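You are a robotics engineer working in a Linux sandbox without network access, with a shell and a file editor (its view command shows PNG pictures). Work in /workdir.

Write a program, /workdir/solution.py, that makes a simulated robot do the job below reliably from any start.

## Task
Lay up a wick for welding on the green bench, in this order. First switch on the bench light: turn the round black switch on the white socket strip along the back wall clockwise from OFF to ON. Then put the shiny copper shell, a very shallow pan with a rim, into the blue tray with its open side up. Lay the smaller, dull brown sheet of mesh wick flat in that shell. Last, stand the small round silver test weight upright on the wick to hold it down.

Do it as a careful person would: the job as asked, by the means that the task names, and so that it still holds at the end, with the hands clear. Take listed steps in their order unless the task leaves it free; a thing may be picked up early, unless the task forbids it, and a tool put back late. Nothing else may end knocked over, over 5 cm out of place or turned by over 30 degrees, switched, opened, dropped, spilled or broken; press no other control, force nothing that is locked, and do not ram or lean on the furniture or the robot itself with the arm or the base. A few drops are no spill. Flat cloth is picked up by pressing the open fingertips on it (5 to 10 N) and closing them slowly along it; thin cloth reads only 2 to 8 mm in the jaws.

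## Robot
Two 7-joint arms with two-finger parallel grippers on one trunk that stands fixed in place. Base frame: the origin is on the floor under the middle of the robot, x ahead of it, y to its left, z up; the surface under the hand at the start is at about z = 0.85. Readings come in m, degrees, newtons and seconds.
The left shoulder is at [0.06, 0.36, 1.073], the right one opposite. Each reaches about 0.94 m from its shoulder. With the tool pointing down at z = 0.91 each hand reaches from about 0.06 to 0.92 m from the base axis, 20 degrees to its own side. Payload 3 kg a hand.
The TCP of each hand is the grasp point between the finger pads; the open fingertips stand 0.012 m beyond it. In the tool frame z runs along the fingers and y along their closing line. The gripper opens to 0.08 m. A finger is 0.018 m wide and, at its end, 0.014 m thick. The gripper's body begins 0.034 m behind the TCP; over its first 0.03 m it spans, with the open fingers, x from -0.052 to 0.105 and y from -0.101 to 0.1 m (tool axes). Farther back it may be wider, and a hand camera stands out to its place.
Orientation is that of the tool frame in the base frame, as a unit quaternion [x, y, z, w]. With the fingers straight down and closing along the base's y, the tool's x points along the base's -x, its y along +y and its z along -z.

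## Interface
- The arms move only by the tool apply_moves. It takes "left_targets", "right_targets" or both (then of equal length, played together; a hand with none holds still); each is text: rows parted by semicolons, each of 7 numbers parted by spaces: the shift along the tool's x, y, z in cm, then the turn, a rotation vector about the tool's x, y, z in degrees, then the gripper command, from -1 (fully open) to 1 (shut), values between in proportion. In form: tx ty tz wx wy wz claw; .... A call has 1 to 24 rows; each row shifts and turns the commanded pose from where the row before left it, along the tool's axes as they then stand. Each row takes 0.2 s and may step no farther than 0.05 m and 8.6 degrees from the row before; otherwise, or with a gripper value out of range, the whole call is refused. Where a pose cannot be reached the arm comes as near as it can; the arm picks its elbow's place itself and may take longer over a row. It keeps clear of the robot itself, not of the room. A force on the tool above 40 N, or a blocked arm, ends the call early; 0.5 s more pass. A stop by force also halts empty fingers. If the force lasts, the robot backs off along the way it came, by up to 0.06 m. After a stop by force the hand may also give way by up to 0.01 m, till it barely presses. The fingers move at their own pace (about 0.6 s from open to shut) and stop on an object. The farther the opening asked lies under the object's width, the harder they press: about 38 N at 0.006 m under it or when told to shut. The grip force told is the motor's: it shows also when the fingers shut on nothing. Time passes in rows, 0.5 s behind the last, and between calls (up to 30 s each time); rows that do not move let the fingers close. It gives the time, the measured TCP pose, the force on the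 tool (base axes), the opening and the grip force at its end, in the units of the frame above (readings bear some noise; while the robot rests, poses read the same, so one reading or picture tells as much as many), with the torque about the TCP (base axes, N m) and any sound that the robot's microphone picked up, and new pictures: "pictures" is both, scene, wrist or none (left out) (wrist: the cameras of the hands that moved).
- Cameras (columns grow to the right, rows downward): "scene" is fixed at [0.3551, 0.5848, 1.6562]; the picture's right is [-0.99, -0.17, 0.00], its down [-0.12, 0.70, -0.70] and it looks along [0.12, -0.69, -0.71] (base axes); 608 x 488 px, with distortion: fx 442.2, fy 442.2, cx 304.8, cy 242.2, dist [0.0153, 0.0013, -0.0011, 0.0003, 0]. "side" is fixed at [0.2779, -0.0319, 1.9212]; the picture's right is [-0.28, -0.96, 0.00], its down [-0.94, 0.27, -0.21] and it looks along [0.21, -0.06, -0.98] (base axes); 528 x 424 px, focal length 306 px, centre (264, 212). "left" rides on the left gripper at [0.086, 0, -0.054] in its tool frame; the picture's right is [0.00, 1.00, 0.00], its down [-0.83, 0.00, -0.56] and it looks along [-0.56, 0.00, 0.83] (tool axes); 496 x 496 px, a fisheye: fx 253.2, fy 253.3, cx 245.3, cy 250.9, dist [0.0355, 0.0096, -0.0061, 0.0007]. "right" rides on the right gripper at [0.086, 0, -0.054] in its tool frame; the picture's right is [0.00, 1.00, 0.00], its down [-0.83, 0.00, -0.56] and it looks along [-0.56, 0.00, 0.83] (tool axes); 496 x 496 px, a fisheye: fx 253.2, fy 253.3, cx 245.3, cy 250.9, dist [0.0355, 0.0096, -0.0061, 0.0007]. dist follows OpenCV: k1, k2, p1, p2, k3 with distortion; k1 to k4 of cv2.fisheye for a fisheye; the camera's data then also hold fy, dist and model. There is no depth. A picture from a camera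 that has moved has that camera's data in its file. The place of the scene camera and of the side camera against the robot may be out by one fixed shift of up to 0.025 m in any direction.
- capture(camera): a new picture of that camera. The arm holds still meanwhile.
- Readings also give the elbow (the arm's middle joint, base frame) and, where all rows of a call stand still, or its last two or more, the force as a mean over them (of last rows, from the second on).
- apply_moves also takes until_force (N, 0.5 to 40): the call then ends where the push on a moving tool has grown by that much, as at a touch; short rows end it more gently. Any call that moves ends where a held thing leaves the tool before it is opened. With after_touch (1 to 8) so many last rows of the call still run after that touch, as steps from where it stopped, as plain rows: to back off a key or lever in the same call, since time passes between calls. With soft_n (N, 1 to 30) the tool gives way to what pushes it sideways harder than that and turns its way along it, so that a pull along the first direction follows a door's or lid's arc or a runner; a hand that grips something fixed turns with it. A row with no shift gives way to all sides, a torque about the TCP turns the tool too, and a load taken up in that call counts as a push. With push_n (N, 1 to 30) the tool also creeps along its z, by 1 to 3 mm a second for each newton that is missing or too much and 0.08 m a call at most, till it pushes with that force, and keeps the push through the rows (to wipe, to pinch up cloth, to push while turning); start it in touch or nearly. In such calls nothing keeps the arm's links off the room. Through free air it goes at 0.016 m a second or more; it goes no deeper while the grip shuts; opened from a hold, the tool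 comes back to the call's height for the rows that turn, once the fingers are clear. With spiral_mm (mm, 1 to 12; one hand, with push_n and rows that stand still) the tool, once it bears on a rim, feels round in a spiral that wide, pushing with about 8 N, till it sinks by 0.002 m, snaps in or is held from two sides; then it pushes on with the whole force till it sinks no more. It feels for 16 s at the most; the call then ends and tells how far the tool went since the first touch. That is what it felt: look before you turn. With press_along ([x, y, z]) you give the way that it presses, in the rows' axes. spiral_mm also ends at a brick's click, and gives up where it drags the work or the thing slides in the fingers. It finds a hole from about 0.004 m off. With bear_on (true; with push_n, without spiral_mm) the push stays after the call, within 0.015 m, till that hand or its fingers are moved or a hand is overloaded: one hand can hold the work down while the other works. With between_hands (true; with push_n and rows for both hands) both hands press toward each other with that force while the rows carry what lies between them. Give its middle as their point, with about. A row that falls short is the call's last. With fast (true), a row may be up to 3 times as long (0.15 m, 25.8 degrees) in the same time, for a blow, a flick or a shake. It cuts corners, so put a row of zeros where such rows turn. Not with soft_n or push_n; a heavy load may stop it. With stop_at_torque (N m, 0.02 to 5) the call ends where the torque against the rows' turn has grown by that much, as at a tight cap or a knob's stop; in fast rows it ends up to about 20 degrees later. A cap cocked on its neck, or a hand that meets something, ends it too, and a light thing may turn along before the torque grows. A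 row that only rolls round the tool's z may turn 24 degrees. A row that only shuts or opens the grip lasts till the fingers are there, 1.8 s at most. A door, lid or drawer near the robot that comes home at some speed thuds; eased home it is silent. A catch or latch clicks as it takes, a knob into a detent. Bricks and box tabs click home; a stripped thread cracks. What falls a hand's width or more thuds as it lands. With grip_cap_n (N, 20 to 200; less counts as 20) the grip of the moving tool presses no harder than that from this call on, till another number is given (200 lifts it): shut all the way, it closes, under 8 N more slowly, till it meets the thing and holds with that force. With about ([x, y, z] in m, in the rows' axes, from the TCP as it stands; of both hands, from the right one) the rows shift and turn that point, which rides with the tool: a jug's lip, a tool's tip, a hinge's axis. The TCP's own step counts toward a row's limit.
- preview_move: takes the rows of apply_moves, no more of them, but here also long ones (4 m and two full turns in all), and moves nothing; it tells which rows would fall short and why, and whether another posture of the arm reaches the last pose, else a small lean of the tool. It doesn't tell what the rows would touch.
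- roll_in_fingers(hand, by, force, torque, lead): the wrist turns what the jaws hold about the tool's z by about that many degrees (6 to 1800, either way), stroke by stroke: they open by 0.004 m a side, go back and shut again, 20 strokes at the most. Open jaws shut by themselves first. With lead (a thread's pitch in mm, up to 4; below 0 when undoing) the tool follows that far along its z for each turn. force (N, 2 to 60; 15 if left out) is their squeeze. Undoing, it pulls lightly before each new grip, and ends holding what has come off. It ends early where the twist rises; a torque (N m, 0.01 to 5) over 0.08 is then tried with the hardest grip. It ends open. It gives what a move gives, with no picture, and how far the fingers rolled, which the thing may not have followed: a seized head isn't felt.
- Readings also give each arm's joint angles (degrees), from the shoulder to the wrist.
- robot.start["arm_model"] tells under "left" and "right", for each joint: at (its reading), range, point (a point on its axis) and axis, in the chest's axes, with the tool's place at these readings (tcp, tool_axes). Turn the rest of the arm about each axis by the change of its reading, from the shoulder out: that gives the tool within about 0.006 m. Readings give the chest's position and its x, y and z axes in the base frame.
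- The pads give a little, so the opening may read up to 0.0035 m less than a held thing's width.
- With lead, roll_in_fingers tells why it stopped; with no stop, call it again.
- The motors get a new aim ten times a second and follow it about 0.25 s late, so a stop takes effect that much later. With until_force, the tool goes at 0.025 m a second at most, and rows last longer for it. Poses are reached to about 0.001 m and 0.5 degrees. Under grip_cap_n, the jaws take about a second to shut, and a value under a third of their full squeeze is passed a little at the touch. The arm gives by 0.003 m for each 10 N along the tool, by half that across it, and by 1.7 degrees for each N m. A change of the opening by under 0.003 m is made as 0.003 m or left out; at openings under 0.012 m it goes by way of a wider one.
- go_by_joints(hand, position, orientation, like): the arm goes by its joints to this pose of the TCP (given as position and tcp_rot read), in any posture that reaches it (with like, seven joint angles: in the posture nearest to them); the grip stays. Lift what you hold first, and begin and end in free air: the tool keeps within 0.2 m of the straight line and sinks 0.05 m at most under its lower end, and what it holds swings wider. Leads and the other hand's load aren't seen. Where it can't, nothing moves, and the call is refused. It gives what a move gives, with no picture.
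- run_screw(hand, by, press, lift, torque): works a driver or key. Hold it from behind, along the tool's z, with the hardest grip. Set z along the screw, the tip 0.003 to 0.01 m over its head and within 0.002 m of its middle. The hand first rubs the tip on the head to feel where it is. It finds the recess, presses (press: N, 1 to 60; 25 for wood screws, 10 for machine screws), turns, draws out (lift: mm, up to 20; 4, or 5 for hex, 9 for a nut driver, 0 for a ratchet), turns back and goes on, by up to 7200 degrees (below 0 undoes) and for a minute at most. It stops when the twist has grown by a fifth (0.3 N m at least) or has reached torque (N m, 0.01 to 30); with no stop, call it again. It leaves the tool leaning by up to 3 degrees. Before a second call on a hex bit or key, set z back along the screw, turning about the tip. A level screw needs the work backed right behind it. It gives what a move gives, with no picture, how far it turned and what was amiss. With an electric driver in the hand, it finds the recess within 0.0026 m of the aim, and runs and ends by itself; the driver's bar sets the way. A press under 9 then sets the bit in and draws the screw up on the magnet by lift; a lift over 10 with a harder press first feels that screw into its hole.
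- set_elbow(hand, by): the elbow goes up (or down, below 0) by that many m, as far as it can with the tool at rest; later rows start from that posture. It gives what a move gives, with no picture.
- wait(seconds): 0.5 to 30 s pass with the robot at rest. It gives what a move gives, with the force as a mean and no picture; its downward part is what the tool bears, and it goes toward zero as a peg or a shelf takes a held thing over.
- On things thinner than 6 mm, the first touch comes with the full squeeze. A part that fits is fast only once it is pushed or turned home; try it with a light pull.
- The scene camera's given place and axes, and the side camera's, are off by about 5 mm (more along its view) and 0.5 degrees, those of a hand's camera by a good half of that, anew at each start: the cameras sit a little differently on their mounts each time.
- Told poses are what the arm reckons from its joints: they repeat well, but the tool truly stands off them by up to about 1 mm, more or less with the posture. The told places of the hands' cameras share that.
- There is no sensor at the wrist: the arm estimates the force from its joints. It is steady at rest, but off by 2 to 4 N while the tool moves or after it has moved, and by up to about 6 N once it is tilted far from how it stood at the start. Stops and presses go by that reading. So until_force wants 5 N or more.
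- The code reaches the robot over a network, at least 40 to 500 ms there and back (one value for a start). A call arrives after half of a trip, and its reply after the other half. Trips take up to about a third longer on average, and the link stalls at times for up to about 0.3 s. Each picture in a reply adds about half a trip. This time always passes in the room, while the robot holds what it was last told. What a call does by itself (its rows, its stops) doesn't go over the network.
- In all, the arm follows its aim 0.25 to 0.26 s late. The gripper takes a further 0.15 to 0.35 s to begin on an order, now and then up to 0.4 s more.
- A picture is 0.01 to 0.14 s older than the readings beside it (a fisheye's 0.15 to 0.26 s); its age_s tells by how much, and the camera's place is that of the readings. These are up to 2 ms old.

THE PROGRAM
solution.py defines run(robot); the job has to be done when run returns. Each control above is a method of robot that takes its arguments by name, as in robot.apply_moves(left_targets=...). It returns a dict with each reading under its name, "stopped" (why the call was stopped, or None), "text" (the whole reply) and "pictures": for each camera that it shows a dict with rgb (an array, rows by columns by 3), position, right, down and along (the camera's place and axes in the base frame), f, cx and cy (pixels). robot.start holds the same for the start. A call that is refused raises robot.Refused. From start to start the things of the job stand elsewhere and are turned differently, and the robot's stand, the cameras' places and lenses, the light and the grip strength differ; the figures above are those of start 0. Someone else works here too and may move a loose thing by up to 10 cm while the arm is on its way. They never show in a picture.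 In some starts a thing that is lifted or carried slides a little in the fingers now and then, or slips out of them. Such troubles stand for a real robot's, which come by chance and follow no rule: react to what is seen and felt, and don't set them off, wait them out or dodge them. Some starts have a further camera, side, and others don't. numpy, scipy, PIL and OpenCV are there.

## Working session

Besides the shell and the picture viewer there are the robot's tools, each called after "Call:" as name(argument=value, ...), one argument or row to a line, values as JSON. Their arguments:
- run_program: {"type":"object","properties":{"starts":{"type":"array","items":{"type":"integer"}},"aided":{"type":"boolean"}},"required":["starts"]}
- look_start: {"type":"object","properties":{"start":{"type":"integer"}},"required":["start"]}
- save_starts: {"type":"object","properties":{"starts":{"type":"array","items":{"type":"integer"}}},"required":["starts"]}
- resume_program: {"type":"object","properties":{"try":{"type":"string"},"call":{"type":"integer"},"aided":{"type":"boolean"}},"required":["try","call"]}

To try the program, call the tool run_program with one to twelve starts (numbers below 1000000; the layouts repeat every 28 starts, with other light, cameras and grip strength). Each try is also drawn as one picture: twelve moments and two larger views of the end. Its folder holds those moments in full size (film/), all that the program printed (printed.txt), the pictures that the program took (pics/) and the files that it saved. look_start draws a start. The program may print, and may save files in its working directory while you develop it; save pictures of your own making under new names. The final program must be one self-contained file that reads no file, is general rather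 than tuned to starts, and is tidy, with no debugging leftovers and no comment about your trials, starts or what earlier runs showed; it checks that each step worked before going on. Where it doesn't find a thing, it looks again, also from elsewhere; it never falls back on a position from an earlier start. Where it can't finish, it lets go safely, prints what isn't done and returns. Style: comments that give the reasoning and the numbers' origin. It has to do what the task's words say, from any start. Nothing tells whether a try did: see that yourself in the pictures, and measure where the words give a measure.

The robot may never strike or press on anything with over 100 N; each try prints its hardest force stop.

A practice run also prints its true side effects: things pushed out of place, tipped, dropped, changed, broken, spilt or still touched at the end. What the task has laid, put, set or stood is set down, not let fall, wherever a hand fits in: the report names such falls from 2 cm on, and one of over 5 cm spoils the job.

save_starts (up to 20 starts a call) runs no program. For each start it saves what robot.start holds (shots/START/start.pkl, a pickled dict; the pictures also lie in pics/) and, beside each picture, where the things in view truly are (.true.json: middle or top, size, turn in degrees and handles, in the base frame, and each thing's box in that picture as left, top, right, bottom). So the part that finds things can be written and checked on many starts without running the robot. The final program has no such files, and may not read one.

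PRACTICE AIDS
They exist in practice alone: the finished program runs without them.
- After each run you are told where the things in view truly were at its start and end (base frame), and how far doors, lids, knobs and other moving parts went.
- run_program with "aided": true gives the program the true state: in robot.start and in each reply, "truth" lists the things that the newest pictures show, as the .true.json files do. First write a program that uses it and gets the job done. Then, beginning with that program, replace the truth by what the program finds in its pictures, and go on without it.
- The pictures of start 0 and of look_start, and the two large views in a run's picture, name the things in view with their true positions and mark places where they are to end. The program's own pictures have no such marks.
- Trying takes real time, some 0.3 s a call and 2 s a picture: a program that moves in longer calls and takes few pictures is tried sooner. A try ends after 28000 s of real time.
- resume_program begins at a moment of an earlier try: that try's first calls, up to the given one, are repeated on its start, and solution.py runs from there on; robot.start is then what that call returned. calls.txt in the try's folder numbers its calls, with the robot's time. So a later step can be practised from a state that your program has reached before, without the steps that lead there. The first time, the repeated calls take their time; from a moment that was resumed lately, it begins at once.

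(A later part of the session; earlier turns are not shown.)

Call:
run_program(
  starts=[9812,9813,9814,9815,9816,9817,9818,9819,9820,9821,9822,9823],
)

```text
start 9812: the program ran to its end; ended at 206 s after 97 calls; force stops 0; side effects: none; picture: runs/054_start9812/film.png
truly, at the start (base frame, m): wick bench light switch middle [0.929, -0.02, 1.05], turned to 0.0 degrees (shut 0.0, open 90.0); clean shell middle [0.48, -0.335, 0.852], turned 21.0 degrees; wick tray top [0.459, 0.101, 0.854], turned 92.0 degrees; mesh wick middle [0.472, -0.077, 0.851], turned -110.0 degrees; test weight middle [0.302, 0.179, 0.872], turned -161.0 degrees; spot welder ram middle [0.635, -0.45, 1.049], slid to -0.0 (shut 0.0, open 0.04); spot welder lever middle [0.673, -0.501, 1.172], turned to -0.0 degrees (shut 0.0, open 75.0); spot welder power switch middle [0.548, -0.22, 0.91], turned to 0.0 degrees (shut 0.0, open 90.0); wick tray middle [0.459, 0.101, 0.864], turned 92.0 degrees; powder can middle [0.764, -0.199, 1.574], turned -88.0 degrees; powder can middle [0.765, -0.319, 1.574], turned -92.0 degrees; powder can middle [0.764, -0.435, 1.574], turned -87.0 degrees; mesh roll middle [0.76, -0.092, 1.6], turned -87.0 degrees; powder can middle [0.883, -0.198, 1.574], turned -90.0 degrees
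truly, at the end (base frame, m): wick bench light switch middle [0.929, -0.02, 1.05], turned to 90.0 degrees (shut 0.0, open 90.0); clean shell middle [0.458, 0.101, 0.856], turned 2.0 degrees; wick tray top [0.459, 0.101, 0.854], turned 92.0 degrees; mesh wick middle [0.457, 0.1, 0.858], turned -178.0 degrees; test weight middle [0.458, 0.1, 0.881], turned -159.0 degrees; wick tray middle [0.459, 0.101, 0.864], turned 92.0 degrees; contact thermometer middle [0.375, 0.764, 0.862], turned 70.0 degrees; spot welder power switch middle [0.548, -0.22, 0.91], turned to 0.0 degrees (shut 0.0, open 90.0)
truly, parts that move: wick bench light switch turns from 0 (shut) to 90 (open) degrees: 0 at the start, 0 to 90 on the way, 90 at the end; spot welder ram slides from 0 (shut) to 40 (open) mm: -0 at the start, -0 to -0 on the way, -0 at the end; spot welder lever turns from 0 (shut) to 75 (open) degrees: -0 at the start, -0 to -0 on the way, -0 at the end; spot welder power switch turns from 0 (shut) to 90 (open) degrees: 0 at the start, 0 to 0 on the way, 0 at the end
With the wick: the wick isn't where it was seen
Done: the light switched on, the shell in the tray, the wick in the shell, the weight upright on the wick

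start 9813: the program ran to its end; ended at 236 s after 139 calls; force stops 0; side effects: none; picture: runs/054_start9813/film.png
truly, at the start (base frame, m): wick bench light switch middle [0.929, -0.07, 1.05], turned to 0.0 degrees (shut 0.0, open 90.0); clean shell middle [0.431, -0.046, 0.852], turned -174.0 degrees; wick tray top [0.489, 0.166, 0.854], turned 89.0 degrees; mesh wick middle [0.409, -0.184, 0.851], turned -103.0 degrees; test weight middle [0.497, 0.023, 0.872], turned 18.0 degrees; spot welder ram middle [0.635, -0.5, 1.049], slid to -0.0 (shut 0.0, open 0.04); spot welder lever middle [0.673, -0.551, 1.172], turned to -0.0 degrees (shut 0.0, open 75.0); spot welder power switch middle [0.548, -0.27, 0.91], turned to 0.0 degrees (shut 0.0, open 90.0); wick tray middle [0.489, 0.166, 0.864], turned 89.0 degrees
truly, at the end (base frame, m): wick bench light switch middle [0.929, -0.07, 1.05], turned to 90.0 degrees (shut 0.0, open 90.0); clean shell middle [0.489, 0.167, 0.856], turned 179.0 degrees; wick tray top [0.489, 0.166, 0.854], turned 89.0 degrees; mesh wick middle [0.488, 0.167, 0.858], turned 179.0 degrees; test weight middle [0.489, 0.168, 0.881], turned 17.0 degrees; wick tray middle [0.489, 0.166, 0.864], turned 89.0 degrees; spot welder lever middle [0.673, -0.551, 1.172], turned to -0.0 degrees (shut 0.0, open 75.0); spot welder ram middle [0.635, -0.5, 1.049], slid to -0.0 (shut 0.0, open 0.04); hand brush middle [0.29, -0.861, 0.889], turned 90.0 degrees; spot welder power switch middle [0.548, -0.27, 0.91], turned to 0.0 degrees (shut 0.0, open 90.0)
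truly, parts that move: wick bench light switch turns from 0 (shut) to 90 (open) degrees: 0 at the start, 0 to 90 on the way, 90 at the end; spot welder ram slides from 0 (shut) to 40 (open) mm: -0 at the start, -0 to -0 on the way, -0 at the end; spot welder lever turns from 0 (shut) to 75 (open) degrees: -0 at the start, -0 to -0 on the way, -0 at the end; spot welder power switch turns from 0 (shut) to 90 (open) degrees: 0 at the start, 0 to 0 on the way, 0 at the end
With the wick: the wick slipped out of the fingers
Done: the light switched on, the shell in the tray, the wick in the shell, the weight upright on the wick

start 9814: the program ran to its end; ended at 189 s after 93 calls; force stops 0; side effects: none; picture: runs/054_start9814/film.png
truly, at the start (base frame, m): wick bench light switch middle [0.929, -0.07, 1.05], turned to 0.0 degrees (shut 0.0, open 90.0); clean shell middle [0.463, -0.381, 0.852], turned 10.0 degrees; wick tray top [0.465, 0.123, 0.854], turned -106.0 degrees; mesh wick middle [0.285, -0.134, 0.851], turned 90.0 degrees; test weight middle [0.434, -0.07, 0.872], turned 177.0 degrees; spot welder lever middle [0.673, -0.551, 1.172], turned to -0.0 degrees (shut 0.0, open 75.0); spot welder ram middle [0.635, -0.5, 1.049], slid to -0.0 (shut 0.0, open 0.04); wick tray middle [0.465, 0.123, 0.864], turned -106.0 degrees; powder can middle [0.764, -0.249, 1.574], turned -88.0 degrees; spot welder power switch middle [0.548, -0.27, 0.91], turned to 0.0 degrees (shut 0.0, open 90.0); mesh roll middle [0.76, -0.142, 1.6], turned -87.0 degrees
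truly, at the end (base frame, m): wick bench light switch middle [0.929, -0.07, 1.05], turned to 90.0 degrees (shut 0.0, open 90.0); clean shell middle [0.466, 0.125, 0.856], turned -16.0 degrees; wick tray top [0.465, 0.123, 0.854], turned -106.0 degrees; mesh wick middle [0.467, 0.124, 0.858], turned 164.0 degrees; test weight middle [0.467, 0.125, 0.881], turned 176.0 degrees; wick tray middle [0.465, 0.123, 0.864], turned -106.0 degrees; spot welder lever middle [0.673, -0.551, 1.172], turned to -0.0 degrees (shut 0.0, open 75.0); spot welder ram middle [0.635, -0.5, 1.049], slid to -0.0 (shut 0.0, open 0.04); spot welder power switch middle [0.548, -0.27, 0.91], turned to 0.0 degrees (shut 0.0, open 90.0); hand brush middle [0.29, -0.861, 0.889], turned 90.0 degrees; powder spoon middle [0.39, -0.78, 0.857], turned -10.0 degrees
truly, parts that move: wick bench light switch turns from 0 (shut) to 90 (open) degrees: 0 at the start, 0 to 90 on the way, 90 at the end; spot welder lever turns from 0 (shut) to 75 (open) degrees: -0 at the start, -0 to -0 on the way, -0 at the end; spot welder ram slides from 0 (shut) to 40 (open) mm: -0 at the start, -0 to -0 on the way, -0 at the end; spot welder power switch turns from 0 (shut) to 90 (open) degrees: 0 at the start, 0 to 0 on the way, 0 at the end; wick bench shells drawer slides from 0 (shut) to 384 (open) mm: 0 at the start, 0 to 0 on the way, 0 at the end; wick bench powder drawer slides from 0 (shut) to 384 (open) mm: 0 at the start, 0 to 0 on the way, 0 at the end
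Done: the light switched on, the shell in the tray, the wick in the shell, the weight upright on the wick

start 9815: the program ran to its end; ended at 419 s after 215 calls; force stops 0; side effects: none; picture: runs/054_start9815/film.png
truly, at the start (base frame, m): wick bench light switch middle [0.929, -0.02, 1.05], turned to 0.0 degrees (shut 0.0, open 90.0); clean shell middle [0.277, -0.155, 0.852], turned 100.0 degrees; wick tray top [0.487, 0.16, 0.854], turned 167.0 degrees; mesh wick middle [0.329, -0.054, 0.851], turned 44.0 degrees; test weight middle [0.323, 0.024, 0.872], turned 168.0 degrees; spot welder lever middle [0.674, -0.501, 1.172], turned to -0.0 degrees (shut 0.0, open 75.0); spot welder ram middle [0.635, -0.45, 1.049], slid to -0.0 (shut 0.0, open 0.04); spot welder power switch middle [0.548, -0.22, 0.91], turned to 0.0 degrees (shut 0.0, open 90.0); wick tray middle [0.487, 0.16, 0.864], turned 167.0 degrees
truly, at the end (base frame, m): wick bench light switch middle [0.929, -0.02, 1.05], turned to 90.0 degrees (shut 0.0, open 90.0); clean shell middle [0.487, 0.161, 0.856], turned 78.0 degrees; wick tray top [0.487, 0.16, 0.854], turned 167.0 degrees; mesh wick middle [0.488, 0.16, 0.858], turned 77.0 degrees; test weight middle [0.489, 0.161, 0.881], turned 173.0 degrees; wick tray middle [0.487, 0.16, 0.864], turned 167.0 degrees; spot welder lever middle [0.674, -0.501, 1.172], turned to -0.0 degrees (shut 0.0, open 75.0); spot welder ram middle [0.635, -0.45, 1.049], slid to -0.0 (shut 0.0, open 0.04); hand brush middle [0.29, -0.811, 0.889], turned 90.0 degrees; spot welder power switch middle [0.548, -0.22, 0.91], turned to 0.0 degrees (shut 0.0, open 90.0); powder spoon middle [0.39, -0.73, 0.857], turned -10.0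 degrees
truly, parts that move: wick bench light switch turns from 0 (shut) to 90 (open) degrees: 0 at the start, 0 to 90 on the way, 90 at the end; spot welder lever turns from 0 (shut) to 75 (open) degrees: -0 at the start, -0 to -0 on the way, -0 at the end; spot welder ram slides from 0 (shut) to 40 (open) mm: -0 at the start, -0 to -0 on the way, -0 at the end; spot welder power switch turns from 0 (shut) to 90 (open) degrees: 0 at the start, 0 to 0 on the way, 0 at the end
With the shell: the shell slipped out of the fingers
With the shell: the shell slipped out of the fingers
With the shell: the shell slipped out of the fingers
With the wick: the wick slipped out of the fingers
With the weight: the weight isn't where it was seen
Done: the light switched on, the shell in the tray, the wick in the shell, the weight upright on the wick

start 9816: the program ran to its end; ended at 166 s after 89 calls; force stops 0; side effects: none; picture: runs/054_start9816/film.png
truly, at the start (base frame, m): wick bench light switch middle [0.929, -0.02, 1.05], turned to 0.0 degrees (shut 0.0, open 90.0); clean shell middle [0.434, -0.219, 0.852], turned -64.0 degrees; wick tray top [0.44, 0.011, 0.854], turned 108.0 degrees; mesh wick middle [0.271, 0.063, 0.851], turned 60.0 degrees; test weight middle [0.321, 0.2, 0.872], turned 84.0 degrees; spot welder power switch middle [0.548, -0.22, 0.91], turned to 0.0 degrees (shut 0.0, open 90.0); spot welder ram middle [0.635, -0.45, 1.049], slid to -0.0 (shut 0.0, open 0.04); spot welder lever middle [0.673, -0.501, 1.172], turned to -0.0 degrees (shut 0.0, open 75.0)
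truly, at the end (base frame, m): wick bench light switch middle [0.929, -0.02, 1.05], turned to 90.0 degrees (shut 0.0, open 90.0); clean shell middle [0.443, 0.011, 0.856], turned -72.0 degrees; wick tray top [0.441, 0.011, 0.854], turned 108.0 degrees; mesh wick middle [0.444, 0.011, 0.858], turned 108.0 degrees; test weight middle [0.444, 0.01, 0.881], turned 87.0 degrees; wick tray middle [0.441, 0.011, 0.864], turned 108.0 degrees; spot welder power switch middle [0.548, -0.22, 0.91], turned to 0.0 degrees (shut 0.0, open 90.0); contact thermometer middle [0.375, 0.764, 0.862], turned 70.0 degrees
truly, parts that move: wick bench light switch turns from 0 (shut) to 90 (open) degrees: 0 at the start, 0 to 90 on the way, 90 at the end; spot welder power switch turns from 0 (shut) to 90 (open) degrees: 0 at the start, 0 to 0 on the way, 0 at the end; spot welder ram slides from 0 (shut) to 40 (open) mm: -0 at the start, -0 to -0 on the way, -0 at the end; spot welder lever turns from 0 (shut) to 75 (open) degrees: -0 at the start, -0 to -0 on the way, -0 at the end; wick bench shells drawer slides from 0 (shut) to 384 (open) mm: 0 at the start, 0 to 0 on the way, 0 at the end
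Done: the light switched on, the shell in the tray, the wick in the shell, the weight upright on the wick

start 9817: the program ran to its end; ended at 261 s after 150 calls; force stops 0; side effects: none; picture: runs/054_start9817/film.png
truly, at the start (base frame, m): wick bench light switch middle [0.929, -0.02, 1.05], turned to 0.0 degrees (shut 0.0, open 90.0); clean shell middle [0.423, -0.336, 0.852], turned -178.0 degrees; wick tray top [0.454, 0.216, 0.854], turned -168.0 degrees; mesh wick middle [0.366, -0.106, 0.851], turned -7.0 degrees; test weight middle [0.242, -0.04, 0.872], turned 173.0 degrees; spot welder lever middle [0.674, -0.501, 1.172], turned to -0.0 degrees (shut 0.0, open 75.0); spot welder ram middle [0.635, -0.45, 1.049], slid to -0.0 (shut 0.0, open 0.04); spot welder power switch middle [0.548, -0.22, 0.91], turned to 0.0 degrees (shut 0.0, open 90.0); mesh roll middle [0.759, 0.12, 1.6], turned -91.0 degrees; wick tray middle [0.454, 0.216, 0.864], turned -168.0 degrees
truly, at the end (base frame, m): wick bench light switch middle [0.929, -0.02, 1.05], turned to 90.0 degrees (shut 0.0, open 90.0); clean shell middle [0.454, 0.216, 0.856], turned -168.0 degrees; wick tray top [0.454, 0.216, 0.854], turned -168.0 degrees; mesh wick middle [0.454, 0.215, 0.858], turned 12.0 degrees; test weight middle [0.455, 0.215, 0.881], turned 170.0 degrees; wick tray middle [0.454, 0.216, 0.864], turned -168.0 degrees; spot welder lever middle [0.674, -0.501, 1.172], turned to -0.0 degrees (shut 0.0, open 75.0); spot welder ram middle [0.635, -0.45, 1.049], slid to -0.0 (shut 0.0, open 0.04); hand brush middle [0.29, -0.811, 0.889], turned 90.0 degrees; powder spoon middle [0.39, -0.73, 0.857], turned -10.0 degrees; spot welder power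 switch middle [0.548, -0.22, 0.91], turned to 0.0 degrees (shut 0.0, open 90.0)
truly, parts that move: wick bench light switch turns from 0 (shut) to 90 (open) degrees: 0 at the start, 0 to 90 on the way, 90 at the end; spot welder lever turns from 0 (shut) to 75 (open) degrees: -0 at the start, -0 to -0 on the way, -0 at the end; spot welder ram slides from 0 (shut) to 40 (open) mm: -0 at the start, -0 to -0 on the way, -0 at the end; spot welder power switch turns from 0 (shut) to 90 (open) degrees: 0 at the start, 0 to 0 on the way, 0 at the end; wick bench shells drawer slides from 0 (shut) to 384 (open) mm: 0 at the start, 0 to 0 on the way, 0 at the end; wick bench powder drawer slides from 0 (shut) to 384 (open) mm: 0 at the start, 0 to 0 on the way, 0 at the end
With the wick: the jaws didn't close on the wick
With the wick: the wick slipped out of the fingers
Done: the light switched on, the shell in the tray, the wick in the shell, the weight upright on the wick

start 9818: the program ran to its end; ended at 215 s after 95 calls; force stops 0; side effects: none; picture: runs/054_start9818/film.png
truly, at the start (base frame, m): wick bench light switch middle [0.929, -0.07, 1.05], turned to 0.0 degrees (shut 0.0, open 90.0); clean shell middle [0.342, -0.387, 0.852], turned -129.0 degrees; wick tray top [0.469, 0.029, 0.854], turned 115.0 degrees; mesh wick middle [0.357, -0.218, 0.851], turned -98.0 degrees; test weight middle [0.304, 0.139, 0.872], turned 173.0 degrees; spot welder ram middle [0.635, -0.5, 1.049], slid to -0.0 (shut 0.0, open 0.04); spot welder power switch middle [0.548, -0.27, 0.91], turned to 0.0 degrees (shut 0.0, open 90.0); spot welder lever middle [0.674, -0.551, 1.172], turned to -0.0 degrees (shut 0.0, open 75.0); wick tray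 middle [0.469, 0.029, 0.864], turned 115.0 degrees; mesh roll middle [0.76, 0.07, 1.6], turned -91.0 degrees
truly, at the end (base frame, m): wick bench light switch middle [0.929, -0.07, 1.05], turned to 90.0 degrees (shut 0.0, open 90.0); clean shell middle [0.47, 0.028, 0.856], turned -155.0 degrees; wick tray top [0.469, 0.029, 0.854], turned 115.0 degrees; mesh wick middle [0.471, 0.028, 0.858], turned -155.0 degrees; test weight middle [0.471, 0.029, 0.881], turned 168.0 degrees; wick tray middle [0.469, 0.029, 0.864], turned 115.0 degrees; contact thermometer middle [0.375, 0.714, 0.862], turned 70.0 degrees; spot welder power switch middle [0.548, -0.27, 0.91], turned to 0.0 degrees (shut 0.0, open 90.0)
truly, parts that move: wick bench light switch turns from 0 (shut) to 90 (open) degrees: 0 at the start, 0 to 90 on the way, 90 at the end; spot welder ram slides from 0 (shut) to 40 (open) mm: -0 at the start, -0 to -0 on the way, -0 at the end; spot welder power switch turns from 0 (shut) to 90 (open) degrees: 0 at the start, 0 to 0 on the way, 0 at the end; spot welder lever turns from 0 (shut) to 75 (open) degrees: -0 at the start, -0 to -0 on the way, -0 at the end; wick bench shells drawer slides from 0 (shut) to 384 (open) mm: 0 at the start, 0 to 0 on the way, 0 at the end
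Done: the light switched on, the shell in the tray, the wick in the shell, the weight upright on the wick

start 9819: the program ran to its end; ended at 218 s after 102 calls; force stops 0; side effects: none; picture: runs/054_start9819/film.png
truly, at the start (base frame, m): wick bench light switch middle [0.929, -0.07, 1.05], turned to 0.0 degrees (shut 0.0, open 90.0); clean shell middle [0.439, -0.323, 0.852], turned 14.0 degrees; wick tray top [0.505, 0.052, 0.854], turned -122.0 degrees; mesh wick middle [0.321, 0.04, 0.851], turned 14.0 degrees; test weight middle [0.298, 0.17, 0.872], turned -73.0 degrees; spot welder lever middle [0.673, -0.551, 1.172], turned to -0.0 degrees (shut 0.0, open 75.0); spot welder ram middle [0.635, -0.5, 1.049], slid to -0.0 (shut 0.0, open 0.04); spot welder power switch middle [0.548, -0.27, 0.91], turned to 0.0 degrees (shut 0.0, open 90.0); mesh roll middle [0.76, 0.07, 1.6], turned -91.0 degrees
truly, at the end (base frame, m): wick bench light switch middle [0.929, -0.07, 1.05], turned to 90.0 degrees (shut 0.0, open 90.0); clean shell middle [0.506, 0.051, 0.856], turned -32.0 degrees; wick tray top [0.505, 0.052, 0.854], turned -122.0 degrees; mesh wick middle [0.504, 0.051, 0.858], turned -32.0 degrees; test weight middle [0.506, 0.051, 0.881], turned -75.0 degrees; wick tray middle [0.505, 0.052, 0.864], turned -122.0 degrees; contact thermometer middle [0.375, 0.714, 0.862], turned 70.0 degrees; spot welder power switch middle [0.548, -0.27, 0.91], turned to 0.0 degrees (shut 0.0, open 90.0)
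truly, parts that move: wick bench light switch turns from 0 (shut) to 90 (open) degrees: 0 at the start, 0 to 90 on the way, 90 at the end; spot welder lever turns from 0 (shut) to 75 (open) degrees: -0 at the start, -0 to -0 on the way, -0 at the end; spot welder ram slides from 0 (shut) to 40 (open) mm: -0 at the start, -0 to -0 on the way, -0 at the end; spot welder power switch turns from 0 (shut) to 90 (open) degrees: 0 at the start, 0 to 0 on the way, 0 at the end; wick bench shells drawer slides from 0 (shut) to 384 (open) mm: 0 at the start, 0 to 0 on the way, 0 at the end; wick bench powder drawer slides from 0 (shut) to 384 (open) mm: 0 at the start, 0 to 0 on the way, 0 at the end
Done: the light switched on, the shell in the tray, the wick in the shell, the weight upright on the wick

start 9820: the program ran to its end; ended at 208 s after 110 calls; force stops 1, the hardest at 40 N; side effects: none; picture: runs/054_start9820/film.png
truly, at the start (base frame, m): wick bench light switch middle [0.929, -0.07, 1.05], turned to 0.0 degrees (shut 0.0, open 90.0); clean shell middle [0.343, -0.42, 0.852], turned 67.0 degrees; wick tray top [0.5, -0.049, 0.855], turned -80.0 degrees; mesh wick middle [0.324, -0.175, 0.851], turned 134.0 degrees; test weight middle [0.391, 0.186, 0.872], turned 90.0 degrees; spot welder ram middle [0.635, -0.5, 1.049], slid to -0.0 (shut 0.0, open 0.04); spot welder power switch middle [0.548, -0.27, 0.91], turned to 0.0 degrees (shut 0.0, open 90.0); spot welder lever middle [0.673, -0.551, 1.172], turned to -0.0 degrees (shut 0.0, open 75.0); wick tray middle [0.5, -0.049, 0.865], turned -80.0 degrees
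truly, at the end (base frame, m): wick bench light switch middle [0.929, -0.07, 1.05], turned to 89.9 degrees (shut 0.0, open 90.0); clean shell middle [0.485, -0.032, 0.856], turned 10.0 degrees; wick tray top [0.5, -0.049, 0.855], turned -80.0 degrees; mesh wick middle [0.486, -0.032, 0.859], turned -169.0 degrees; test weight middle [0.486, -0.032, 0.881], turned 86.0 degrees; wick tray middle [0.5, -0.049, 0.865], turned -80.0 degrees; spot welder power switch middle [0.548, -0.27, 0.91], turned to 0.0 degrees (shut 0.0, open 90.0); spot welder lever middle [0.673, -0.551, 1.172], turned to -0.0 degrees (shut 0.0, open 75.0); spot welder ram middle [0.635, -0.5, 1.049], slid to -0.0 (shut 0.0, open 0.04); hand brush middle [0.29, -0.861, 0.889], turned 90.0 degrees
truly, parts that move: wick bench light switch turns from 0 (shut) to 90 (open) degrees: 0 at the start, 0 to 90 on the way, 89.9 at the end; spot welder ram slides from 0 (shut) to 40 (open) mm: -0 at the start, -0 to -0 on the way, -0 at the end; spot welder power switch turns from 0 (shut) to 90 (open) degrees: 0 at the start, 0 to 0 on the way, 0 at the end; spot welder lever turns from 0 (shut) to 75 (open) degrees: -0 at the start, -0 to -0 on the way, -0 at the end
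With the wick: the wick isn't where it was seen
Done: the light switched on, the shell in the tray, the wick in the shell, the weight upright on the wick

start 9821: the program ran to its end; ended at 182 s after 97 calls; force stops 0; side effects: none; picture: runs/054_start9821/film.png
truly, at the start (base frame, m): wick bench light switch middle [0.979, -0.07, 1.05], turned to 0.0 degrees (shut 0.0, open 90.0); clean shell middle [0.517, -0.286, 0.852], turned -127.0 degrees; wick tray top [0.481, -0.06, 0.854], turned 83.0 degrees; mesh wick middle [0.313, -0.05, 0.851], turned -61.0 degrees; test weight middle [0.324, 0.075, 0.872], turned 168.0 degrees; spot welder ram middle [0.685, -0.5, 1.049], slid to -0.0 (shut 0.0, open 0.04); spot welder lever middle [0.723, -0.551, 1.172], turned to -0.0 degrees (shut 0.0, open 75.0); spot welder power switch middle [0.598, -0.27, 0.91], turned to 0.0 degrees (shut 0.0, open 90.0); wick tray middle [0.481, -0.06, 0.864], turned 83.0 degrees
truly, at the end (base frame, m): wick bench light switch middle [0.979, -0.07, 1.05], turned to 0.0 degrees (shut 0.0, open 90.0); clean shell middle [0.517, -0.286, 0.852], turned -127.0 degrees; wick tray top [0.481, -0.06, 0.854], turned 83.0 degrees; mesh wick middle [0.313, -0.05, 0.851], turned -61.0 degrees; test weight middle [0.324, 0.075, 0.872], turned 168.0 degrees; spot welder power switch middle [0.598, -0.27, 0.91], turned to 0.0 degrees (shut 0.0, open 90.0); spot welder ram middle [0.685, -0.5, 1.049], slid to -0.0 (shut 0.0, open 0.04); contact thermometer middle [0.425, 0.714, 0.862], turned 70.0 degrees; spot welder lever middle [0.723, -0.551, 1.172], turned to -0.0 degrees (shut 0.0, open 75.0); wick tray middle [0.481, -0.06, 0.864], turned 83.0 degrees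; mesh roll middle [0.81, -0.142, 1.6], turned -87.0 degrees
truly, parts that move: wick bench light switch turns from 0 (shut) to 90 (open) degrees: 0 at the start, 0 to 0 on the way, 0 at the end; spot welder ram slides from 0 (shut) to 40 (open) mm: -0 at the start, -0 to -0 on the way, -0 at the end; spot welder lever turns from 0 (shut) to 75 (open) degrees: -0 at the start, -0 to -0 on the way, -0 at the end; spot welder power switch turns from 0 (shut) to 90 (open) degrees: 0 at the start, 0 to 0 on the way, 0 at the end
At the switch: the fingers didn't get over the knob's bar
At the switch: the fingers didn't get over the knob's bar
At the switch: the fingers didn't get over the knob's bar
At the switch: the fingers didn't get over the knob's bar
At the switch: the fingers didn't get over the knob's bar
Giving up: the light switch could not be turned on
Not done: the light switched on, the shell in the tray, the wick in the shell, the weight upright on the wick

start 9822: the program ran to its end; ended at 319 s after 169 calls; force stops 0; side effects: none; picture: runs/054_start9822/film.png
truly, at the start (base frame, m): wick bench light switch middle [0.929, -0.02, 1.05], turned to 0.0 degrees (shut 0.0, open 90.0); clean shell middle [0.314, -0.087, 0.852], turned -90.0 degrees; wick tray top [0.471, -0.147, 0.854], turned 83.0 degrees; mesh wick middle [0.474, 0.199, 0.851], turned -152.0 degrees; test weight middle [0.358, 0.213, 0.872], turned -43.0 degrees; spot welder power switch middle [0.548, -0.22, 0.91], turned to 0.0 degrees (shut 0.0, open 90.0); wick tray middle [0.471, -0.147, 0.864], turned 83.0 degrees; spot welder ram middle [0.635, -0.45, 1.049], slid to -0.0 (shut 0.0, open 0.04); spot welder lever middle [0.673, -0.501,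 1.172], turned to -0.0 degrees (shut 0.0, open 75.0)
truly, at the end (base frame, m): wick bench light switch middle [0.929, -0.02, 1.05], turned to 90.0 degrees (shut 0.0, open 90.0); clean shell middle [0.462, -0.125, 0.856], turned -7.0 degrees; wick tray top [0.472, -0.147, 0.854], turned 83.0 degrees; mesh wick middle [0.462, -0.126, 0.858], turned 173.0 degrees; test weight middle [0.464, -0.125, 0.881], turned -80.0 degrees; wick tray middle [0.472, -0.147, 0.864], turned 83.0 degrees; spot welder power switch middle [0.548, -0.22, 0.91], turned to 0.0 degrees (shut 0.0, open 90.0); contact thermometer middle [0.375, 0.764, 0.862], turned 70.0 degrees; spot welder ram middle [0.635, -0.45, 1.049], slid to -0.0 (shut 0.0, open 0.04)
truly, parts that move: wick bench light switch turns from 0 (shut) to 90 (open) degrees: 0 at the start, 0 to 90 on the way, 90 at the end; spot welder power switch turns from 0 (shut) to 90 (open) degrees: 0 at the start, 0 to 0 on the way, 0 at the end; spot welder ram slides from 0 (shut) to 40 (open) mm: -0 at the start, -0 to -0 on the way, -0 at the end; spot welder lever turns from 0 (shut) to 75 (open) degrees: -0 at the start, -0 to -0 on the way, -0 at the end; wick bench shells drawer slides from 0 (shut) to 384 (open) mm: 0 at the start, 0 to 0 on the way, 0 at the end
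With the shell: the shell slipped out of the fingers
With the shell: the shell slipped out of the fingers
Done: the light switched on, the shell in the tray, the wick in the shell, the weight upright on the wick

start 9823: the program ran to its end; ended at 198 s after 102 calls; force stops 0; side effects: none; picture: runs/054_start9823/film.png
truly, at the start (base frame, m): wick bench light switch middle [0.929, -0.02, 1.05], turned to 0.0 degrees (shut 0.0, open 90.0); clean shell middle [0.313, -0.322, 0.852], turned -139.0 degrees; wick tray top [0.488, -0.013, 0.854], turned -115.0 degrees; mesh wick middle [0.273, -0.03, 0.851], turned -147.0 degrees; test weight middle [0.335, 0.096, 0.872], turned -141.0 degrees; spot welder power switch middle [0.548, -0.22, 0.91], turned to 0.0 degrees (shut 0.0, open 90.0); spot welder ram middle [0.635, -0.45, 1.049], slid to -0.0 (shut 0.0, open 0.04); spot welder lever middle [0.674, -0.501, 1.172], turned to -0.0 degrees (shut 0.0, open 75.0); wick tray middle [0.488, -0.013, 0.864], turned -115.0 degrees
truly, at the end (base frame, m): wick bench light switch middle [0.929, -0.02, 1.05], turned to 90.0 degrees (shut 0.0, open 90.0); clean shell middle [0.486, 0.009, 0.856], turned 155.0 degrees; wick tray top [0.488, -0.013, 0.854], turned -115.0 degrees; mesh wick middle [0.485, 0.009, 0.858], turned 155.0 degrees; test weight middle [0.487, 0.008, 0.881], turned -135.0 degrees; wick tray middle [0.488, -0.013, 0.864], turned -115.0 degrees; spot welder power switch middle [0.548, -0.22, 0.91], turned to 0.0 degrees (shut 0.0, open 90.0); spot welder lever middle [0.674, -0.501, 1.172], turned to -0.0 degrees (shut 0.0, open 75.0); spot welder ram middle [0.635, -0.45, 1.049], slid to -0.0 (shut 0.0, open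 0.04); hand brush middle [0.29, -0.811, 0.889], turned 90.0 degrees; powder spoon middle [0.39, -0.73, 0.857], turned -10.0 degrees
truly, parts that move: wick bench light switch turns from 0 (shut) to 90 (open) degrees: 0 at the start, 0 to 90 on the way, 90 at the end; spot welder power switch turns from 0 (shut) to 90 (open) degrees: 0 at the start, 0 to 0 on the way, 0 at the end; spot welder ram slides from 0 (shut) to 40 (open) mm: -0 at the start, -0 to -0 on the way, -0 at the end; spot welder lever turns from 0 (shut) to 75 (open) degrees: -0 at the start, -0 to -0 on the way, -0 at the end; wick bench shells drawer slides from 0 (shut) to 384 (open) mm: 0 at the start, 0 to 0 on the way, 0 at the end
Done: the light switched on, the shell in the tray, the wick in the shell, the weight upright on the wick
```

```bash
cd /workdir; cat src/a_head.py src/b_view.py src/c_knob.py; sed -n 1,62p src/f_switch.py; sed -n 258,280p src/h_job.py
```

```text
"""Lay up a wick for welding: light on, shell into the tray, wick into the shell, weight on the wick.

Everything is found with the two wrist cameras. Each thing is measured again right before it is gripped or
covered, and each step is checked in a new picture before the next one begins. Whatever has slipped or been
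moved is looked for anew, and the work goes on from the first step that the pictures don't show as done.

Lengths are in metres, angles in degrees, places in the robot's base frame. The sizes of the gripper and the
robot's lags and errors come from its data sheet; the sizes of the things are measured ones.
"""
import itertools
from dataclasses import dataclass, replace

import cv2
import numpy as np
from scipy import ndimage
from scipy.optimize import least_squares
from scipy.spatial.transform import Rotation

BENCH = 0.850  # height of the bench top
TIP = 0.012  # the fingertips stand this far beyond the TCP
OPEN = 0.080  # full opening of the jaws
UP = np.array([0.0, 0.0, 1.0])


class Trouble(Exception):
    """A step has gone wrong, or can't be done as planned."""


def turn(axis, degrees):
    return Rotation.from_euler(axis, degrees, degrees=True).as_matrix()


def stance(yaw, pitch=90.0, roll=0.0):
    """Tool axes with the fingers `pitch` below the level, heading `yaw`, rolled clockwise by `roll`."""
    return turn("z", yaw) @ turn("y", pitch - 90) @ np.diag([-1.0, 1.0, -1.0]) @ turn("z", roll)


def wrap(value, period=360.0):
    return (value + period / 2) % period - period / 2


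def apart(first, second):
    return np.linalg.norm(np.subtract(first, second), axis=-1)


def disc(radius):
    span = np.arange(-int(radius), int(radius) + 1)
    return (np.hypot(*np.meshgrid(span, span)) <= radius).astype(np.uint8)


# ---------------------------------------------------------------------------------------------- pictures

# Outline of one black finger pad with the jaws fully open, in pixels from the picture's centre, for a camera
# that sits exactly as drawn. The other pad is its mirror image. The pads' middles are 0.09 m apart.
PAD_OUTLINE = np.array([(116.4, 66.9), (95.8, 69.1), (93.4, 73.6), (94.0, 77.4), (90.0, 82.1), (88.8, 87.6),
                        (89.2, 95.4), (90.6, 100.1), (94.6, 104.1), (93.1, 109.4), (97.1, 121.0), (114.5, 119.5),
                        (129.5, 95.2), (119.4, 70.4)])
PAD_MIDDLE = np.array([107.0, 94.0])
PAD_SPAN = 0.09
GRIPPER_BODY = np.s_[455:480, 200:300]  # plain grey, at the bottom of every wrist picture


class View:
    """One picture of a wrist camera, with its fisheye model."""

    def __init__(self, picture, mount_error=(0, 0, 0)):
        self.rgb = picture["rgb"].astype(np.float32)
        self.axes = np.array([picture["right"], picture["down"], picture["along"]], float).T
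        self.origin = picture["position"] + self.axes @ mount_error
        self.focal = np.array([picture["f"], picture["fy"]])
        self.centre = np.array([picture["cx"], picture["cy"]])
        self.lens = [*picture["dist"][::-1], 1.0]

    def project(self, points):
        local = (points - self.origin) @ self.axes
        off_axis = np.linalg.norm(local[..., :2], axis=-1) + 1e-12
        angle = np.arctan2(off_axis, local[..., 2])
        scale = angle * np.polyval(self.lens, angle ** 2) / off_axis
        return local[..., :2] * scale[..., None] * self.focal + self.centre

    def ray(self, pixel):
        flat = (pixel - self.centre) / self.focal
        angle = bent = np.linalg.norm(flat) + 1e-12
        for _ in range(6):  # the distortion is slight, so this settles fast
            angle = bent / np.polyval(self.lens, angle ** 2)
        return self.axes @ np.append(flat / bent * np.sin(angle), np.cos(angle))

    def sample(self, image, points):
        """The values of an image of this view at a grid of points in the room."""
        pixels = self.project(points).astype(np.float32)
        return cv2.remap(image, pixels, None, cv2.INTER_LINEAR, borderValue=np.nan)

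    def tints(self):
        """Red and blue against green, as logarithms: shade leaves them alone, a colour cast only shifts them."""
        level = np.log(cv2.GaussianBlur(self.rgb, (0, 0), 0.6) + 8)
        return level[..., [0, 2]] - level[..., [1]]

    def lightness(self):
        """From 0 for the black pads to 1 for anything half as bright as the gripper's body."""
        grey = self.rgb.mean(axis=2)
        return np.clip((grey / np.median(grey[GRIPPER_BODY]) - 0.2) / 0.3, 0, 1).astype(np.float32)

    def find_mount_error(self, lightness):
        """How far the camera sits off its told place, in its own axes, judged by where the open pads appear.

        The pads' known span gives their distance, and with it the place of the point between them.
        """
        zoom, half, search = 4, 34, 24  # the search covers 10 mm, about four times the usual error
        pad = np.zeros((2 * half * zoom + 1,) * 2, np.uint8)
        cv2.fillPoly(pad, [np.round((PAD_OUTLINE - PAD_MIDDLE + half) * zoom).astype(np.int32)], 1)
        inner = pad - cv2.erode(pad, disc(4 * zoom))
        outer = cv2.dilate(pad, disc(4 * zoom)) - pad
        template = (outer / outer.sum() - inner / inner.sum()).astype(np.float32)
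        span = np.arange(-(half + search) * zoom, (half + search) * zoom + 1) / zoom
        size = 1.0  # of the pads in this picture, known after the first round
        for _ in range(2):
            told, seen = [], []
            for mirror in ([-1, 1], [1, 1]):
                grid = self.centre + mirror * (PAD_MIDDLE + size * np.stack(np.meshgrid(span, span), axis=-1))
                patch = cv2.remap(lightness, grid.astype(np.float32), None, cv2.INTER_LINEAR)
                best = cv2.minMaxLoc(cv2.matchTemplate(patch, template, cv2.TM_CCORR))[3]
                for rays, offset in ((told, 0), (seen, size * (np.array(best) / zoom - search))):
                    ray = self.ray(self.centre + mirror * (PAD_MIDDLE + offset)) @ self.axes
                    rays.append(ray / ray[2])
            told, seen = ((a + b) / 2 * PAD_SPAN / (b[0] - a[0]) for a, b in (told, seen))
            size = np.linalg.norm(told) / np.linalg.norm(seen)
        return told - seen


def crossing(lines):
    """The point nearest to all lines (origin, direction), and how far the farthest of them passes from it."""
    across = [np.eye(3) - np.outer(direction, direction) for _, direction in lines]
    point = np.linalg.lstsq(sum(across), sum(a @ origin for a, (origin, _) in zip(across, lines)), rcond=None)[0]
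    return point, max(np.linalg.norm(a @ (point - origin)) for a, (origin, _) in zip(across, lines))


# ---------------------------------------------------------------------------------------------- the switch, seen

KNOB_RADIUS = 0.0175  # of its round body
KNOB_FRONT = 0.026  # the bar of the knob stands this far proud of the socket strip
KNOB_BODY = 0.010  # and its round body, whose outline is seen, this far on average


def knob_candidates(view):
    """Lines of sight to round black spots on a bright ground, each with its angular radius and roundness."""
    grey = cv2.GaussianBlur(view.rgb.mean(axis=2), (0, 0), 0.7)
    ground = cv2.morphologyEx(grey, cv2.MORPH_CLOSE, disc(17))  # wipes out spots as large as the knob from 0.3 m
    dark = (grey < 0.45 * ground) & (ground > 0.4 * np.percentile(grey, 98))
    found = []
    for outline in cv2.findContours(dark.astype(np.uint8), cv2.RETR_EXTERNAL, cv2.CHAIN_APPROX_NONE)[0]:
        middle, radius = cv2.minEnclosingCircle(outline)
        roundness = cv2.contourArea(cv2.convexHull(outline)) / (np.pi * radius ** 2 + 1e-9)
        if radius > 4 and roundness > 0.55:  # the black plug on the strip hangs together with its cord
            found.append(((view.origin, view.ray(np.array(middle))), radius / view.focal[0], roundness))
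    return found


def find_knobs(views):
    """Places on the back wall where two views agree on a spot of the knob's size, the roundest first."""
    found = []
    for first, second in itertools.combinations([knob_candidates(view) for view in views], 2):
        for pair in itertools.product(first, second):
            point, miss = crossing([line for line, _, _ in pair])
            radii = [angle * apart(point, line[0]) for line, angle, _ in pair]
            on_wall = 0.75 < point[0] < 1.15 and abs(point[1]) < 0.45 and 0.1 < point[2] - BENCH < 0.35
            if on_wall and miss < 0.006 and all(0.75 < radius / KNOB_RADIUS < 1.4 for radius in radii):
                found.append((sum(roundness for _, _, roundness in pair), point + [KNOB_BODY, 0, 0]))
    return [point for _, point in sorted(found, key=lambda item: -item[0])]


def read_knob(view, foot):
    """Reads a close view of the knob whose foot on the strip is about at `foot`.

    Gives the lines of sight to the middle of its body and to its white pointer, and the pointer's slant:
    about -45 at OFF (up and left), +45 at ON.
    """
    step, half = 0.0004, 110
    span = np.arange(-half, half + 1) * step
    right, down = np.meshgrid(span, span)
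    wall = foot + np.stack([np.full_like(right, -KNOB_BODY), -right, -down], axis=-1)
    grey = view.sample(view.rgb, wall).mean(axis=2)
    dark = cv2.morphologyEx((grey < 0.45 * np.percentile(grey, 80)).astype(np.uint8), cv2.MORPH_OPEN, disc(5))
    outlines = cv2.findContours(dark, cv2.RETR_EXTERNAL, cv2.CHAIN_APPROX_NONE)[0]
    shape = np.zeros_like(dark)
    if outlines:  # the pointer cuts a notch into the outline, which the hull closes
        cv2.fillConvexPoly(shape, cv2.convexHull(max(outlines, key=cv2.contourArea)), 1)
    body = cv2.morphologyEx(shape, cv2.MORPH_OPEN, disc(0.85 * KNOB_RADIUS / step))
    if not 0.7 < body.sum() * step ** 2 / (np.pi * KNOB_RADIUS ** 2) < 1.5:
        raise Trouble("no round knob in the close view")
    marks = cv2.morphologyEx(grey, cv2.MORPH_TOPHAT, disc(8)) * shape
    labels, count = ndimage.label(marks > 0.5 * marks.max())
    best = None
    for label in range(1, count + 1):
        mark = marks * (labels == label)
        spread = np.cov([right.ravel(), -down.ravel()], aweights=mark.ravel(), bias=True)
        variances, directions = np.linalg.eigh(spread)
        width, length = np.sqrt(12 * np.abs(variances))  # of a bar with that spread; the pointer is 3 by 12 mm
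        if 0.008 < length < 0.017 and 0.0015 < width < 0.005 and (best is None or mark.sum() > best[0].sum()):
            best = mark, wrap(np.degrees(np.arctan2(*directions[:, 1])), 180)
    if best is None:
        raise Trouble("no pointer on the knob")
    sights = [np.average(wall.reshape(-1, 3), axis=0, weights=w.ravel()) - view.origin for w in (body, best[0])]
    return [(view.origin, sight / np.linalg.norm(sight)) for sight in sights], best[1]


# ---------------------------------------------------------------------------------------------- the switch, turned

# How each hand comes at the knob: pitch, yaw, roll, and a posture in which the wrist passes 2 cm or more
# from the welder's box. The left wrist can only make the quarter turn with its camera on top.
KNOB_STANCES = {"left": (12, -10, 180, [38, 72, -52, 48, -35, -10, -93]),
                "right": (20, -6, 0, [50, 82, -75, 50, 50, 15, 25])}
CAMERA_IN_TOOL = np.array([0.086, 0.0, -0.054])
ON_SLANT = 35  # the pointer rests in a detent, at -45 or +45, so anything past this is ON


def inspect_knob(arm, foot, offset):
    """Reads the knob with the camera at `offset` from its foot, looking from under the fingers."""
    *_, roll, like = KNOB_STANCES[arm.side]
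    axes = stance(-6, 25)
    arm.jump(foot + offset - axes @ CAMERA_IN_TOOL, axes, [*like[:6], like[6] + roll])
    return read_knob(arm.view(), foot)


def measure_knob(arm, foot):
    """The knob's foot on the strip and its pointer's slant, from three close views."""
    pointers = []
    for offset in ([-0.26, 0, 0.07], [-0.19, 0.06, 0.02], [-0.17, 0, 0]):
        ((origin, sight), pointer), slant = inspect_knob(arm, foot, offset)
        pointers.append(pointer)
        if len(pointers) == 3:  # the pointer gives the depth, the view along the axis gives the middle
            point, miss = crossing(pointers)
            if miss > 0.002:
                raise Trouble("the views of the pointer don't agree")
            foot = point + [KNOB_FRONT, 0, 0]
        foot = origin + sight * (foot[0] - KNOB_BODY - origin[0]) / sight[0] + [KNOB_BODY, 0, 0]
    return foot, slant


def turn_knob(arm, foot, slant):
    """Grips the knob's bar, 9 mm thick, and turns it from `slant` clockwise to its stop at ON."""
    pitch, yaw, roll, like = KNOB_STANCES[arm.side]
    forward = stance(yaw, pitch)[:, 2]
    grip = foot + [0.008 - KNOB_FRONT, 0, 0] - TIP * forward  # fingertips 8 mm down the bar, 6 short of the body

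    def stand_off(back, up, twist):
        arm.jump(grip - back * forward + up * UP, stance(yaw, pitch, roll + twist),
                 [*like[:6], like[6] + arm.sign * twist])

    arm.open(0.026)
    stand_off(0.06, 0.04, slant)
    stand_off(0.02, 0, slant)
    arm.glide(grip, stance(yaw, pitch, roll + slant), step=0.002, until_force=8)
    try:
        if (grip - arm.position) @ forward > 0.006:
            raise Trouble("the fingers didn't get over the knob's bar")
        arm.shut(0.009, 20)
        if not 0.005 < arm.width < 0.014:
            raise Trouble("the jaws didn't close on the knob's bar")
        sweep = 49 - slant  # 4 degrees past ON make up for the give of pads and wrist
        arm.play([[0, 0, 0, 0, 0, sweep / 24]] * 24, stop_at_torque=0.9)  # more than the detents take
    finally:
        arm.open(0.026)
        arm.glide(arm.position - 0.015 * forward + 0.003 * UP, step=0.005)
        arm.glide(arm.position - 0.02 * forward + 0.04 * UP, step=0.01)
        stand_off(0.07, 0.06, 0)


        return replace(load, place=arm.position + turn("z", arm.yaw) @ load.place, yaw=arm.yaw + load.yaw)

    def view_past(self, load):
        """A view of what lies under the load."""
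        view = self.arm.bench_view()
        view.hide(self.in_room(load))
        return view

    def setting_pose(self, load):
        """The pose in which the load stands where it belongs."""
        arm, points, ways = self.arm, hand_points(jaws(load.span), load), []
        for place, heading, price in self.goals(load):
            yaw = heading - load.yaw
            position = place - turn("z", yaw) @ load.place
            pose = np.append(position, arm.unwind(yaw, position))
            room = self.bench.room(pose, points, "shell", "wick", load.name)[0]
            # The hand comes to this place twice more, so it is worth some way to keep far from the welder.
            welder = min(min(part.outside(position) for part in self.bench.welder[:2]), 0.15)
            price += 0.002 * arm.strain(position, yaw) + 0.00003 * abs(pose[3] - arm.yaw) - 0.1 * welder
            if room > 0.002 and price < np.inf:
                ways.append((price - min(room, ROOMY) - 0.004 * self.is_over(pose), pose))
        if not ways:
            raise Trouble(f"there is no room to set the {load.name} down")
```

View /workdir/runs/054_start9821/film.png

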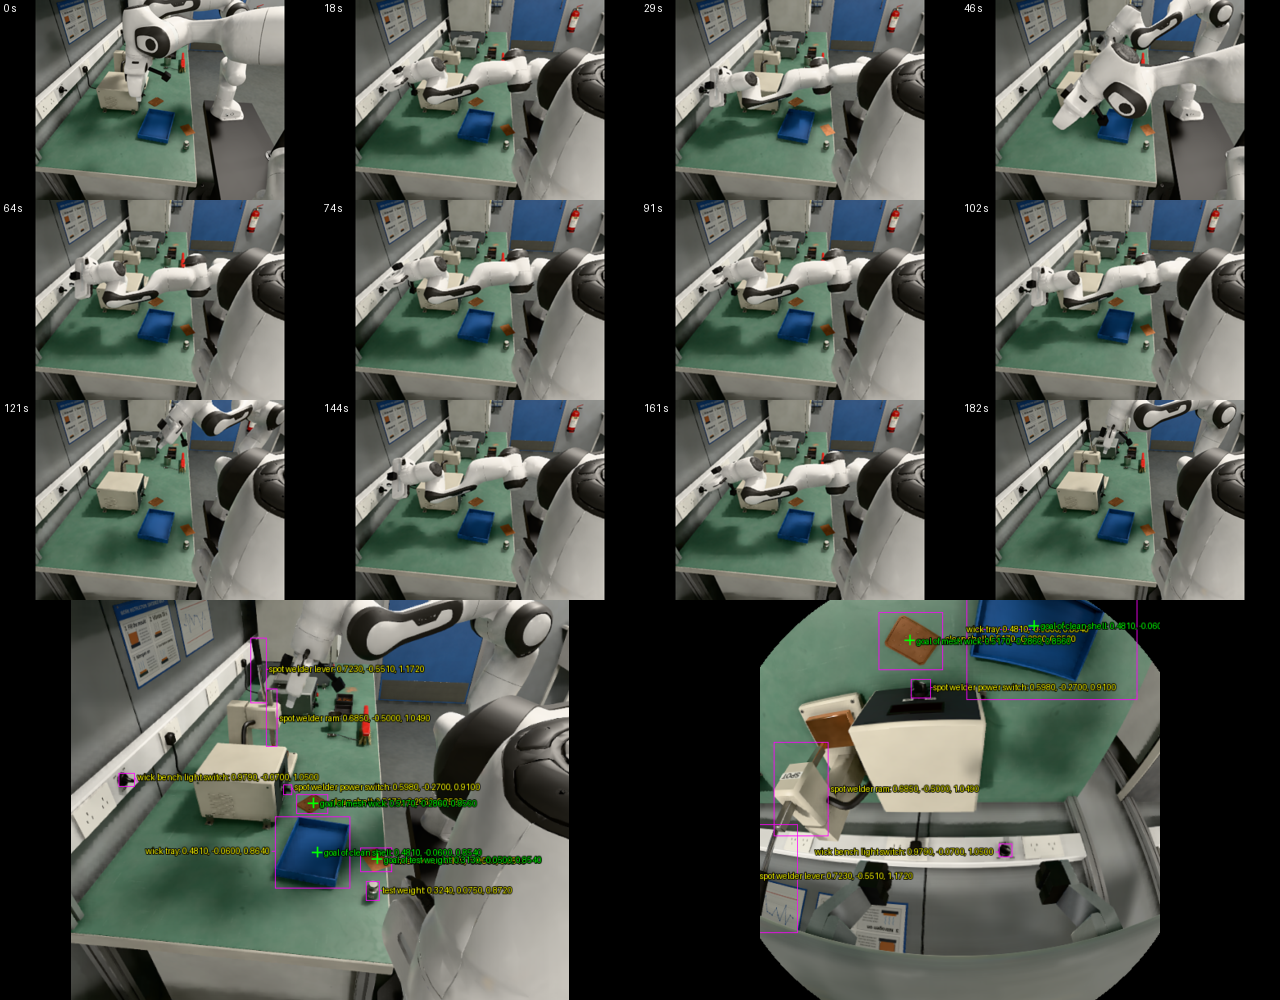

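```bash
cd /workdir; sh dev/build.sh src/z_dbg.py; ls -d runs/*start* | awk -F'start' '{ if ($2%28==21 || $2%28==7) print }'
```

```text
runs/006_start7
runs/007_start7
runs/008_start7
runs/009_start21
runs/021_start7
runs/025_start7
runs/027_start2807
runs/029_start2821
runs/030_start2877
runs/037_start3045
runs/038_start5607
runs/053_start9807
runs/054_start9821
```

Call:
run_program(
  starts=[9821],
  aided=true,
)

```text
start 9821: the program ran to its end; ended at 188 s after 97 calls; force stops 0; side effects: none; picture: runs/055_start9821/film.png
truly, at the start (base frame, m): wick bench light switch middle [0.979, -0.07, 1.05], turned to 0.0 degrees (shut 0.0, open 90.0); clean shell middle [0.517, -0.286, 0.852], turned -127.0 degrees; wick tray top [0.481, -0.06, 0.854], turned 83.0 degrees; mesh wick middle [0.313, -0.05, 0.851], turned -61.0 degrees; test weight middle [0.324, 0.075, 0.872], turned 168.0 degrees; spot welder ram middle [0.685, -0.5, 1.049], slid to -0.0 (shut 0.0, open 0.04); spot welder lever middle [0.723, -0.551, 1.172], turned to -0.0 degrees (shut 0.0, open 75.0); spot welder power switch middle [0.598, -0.27, 0.91], turned to 0.0 degrees (shut 0.0, open 90.0); wick tray middle [0.481, -0.06, 0.864], turned 83.0 degrees
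truly, at the end (base frame, m): wick bench light switch middle [0.979, -0.07, 1.05], turned to 0.0 degrees (shut 0.0, open 90.0); clean shell middle [0.517, -0.286, 0.852], turned -127.0 degrees; wick tray top [0.481, -0.06, 0.854], turned 83.0 degrees; mesh wick middle [0.313, -0.05, 0.851], turned -61.0 degrees; test weight middle [0.324, 0.075, 0.872], turned 168.0 degrees; spot welder power switch middle [0.598, -0.27, 0.91], turned to 0.0 degrees (shut 0.0, open 90.0); spot welder ram middle [0.685, -0.5, 1.049], slid to -0.0 (shut 0.0, open 0.04); contact thermometer middle [0.425, 0.714, 0.862], turned 70.0 degrees; spot welder lever middle [0.723, -0.551, 1.172], turned to -0.0 degrees (shut 0.0, open 75.0); wick tray middle [0.481, -0.06, 0.864], turned 83.0 degrees; mesh roll middle [0.81, -0.142, 1.6], turned -87.0 degrees
truly, parts that move: wick bench light switch turns from 0 (shut) to 90 (open) degrees: 0 at the start, 0 to 0 on the way, 0 at the end; spot welder ram slides from 0 (shut) to 40 (open) mm: -0 at the start, -0 to -0 on the way, -0 at the end; spot welder lever turns from 0 (shut) to 75 (open) degrees: -0 at the start, -0 to -0 on the way, -0 at the end; spot welder power switch turns from 0 (shut) to 90 (open) degrees: 0 at the start, 0 to 0 on the way, 0 at the end
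At the switch: the fingers didn't get over the knob's bar
At the switch: the fingers didn't get over the knob's bar
At the switch: the fingers didn't get over the knob's bar
At the switch: the fingers didn't get over the knob's bar
At the switch: the fingers didn't get over the knob's bar
Giving up: the light switch could not be turned on
Not done: the light switched on, the shell in the tray, the wick in the shell, the weight upright on the wick
```

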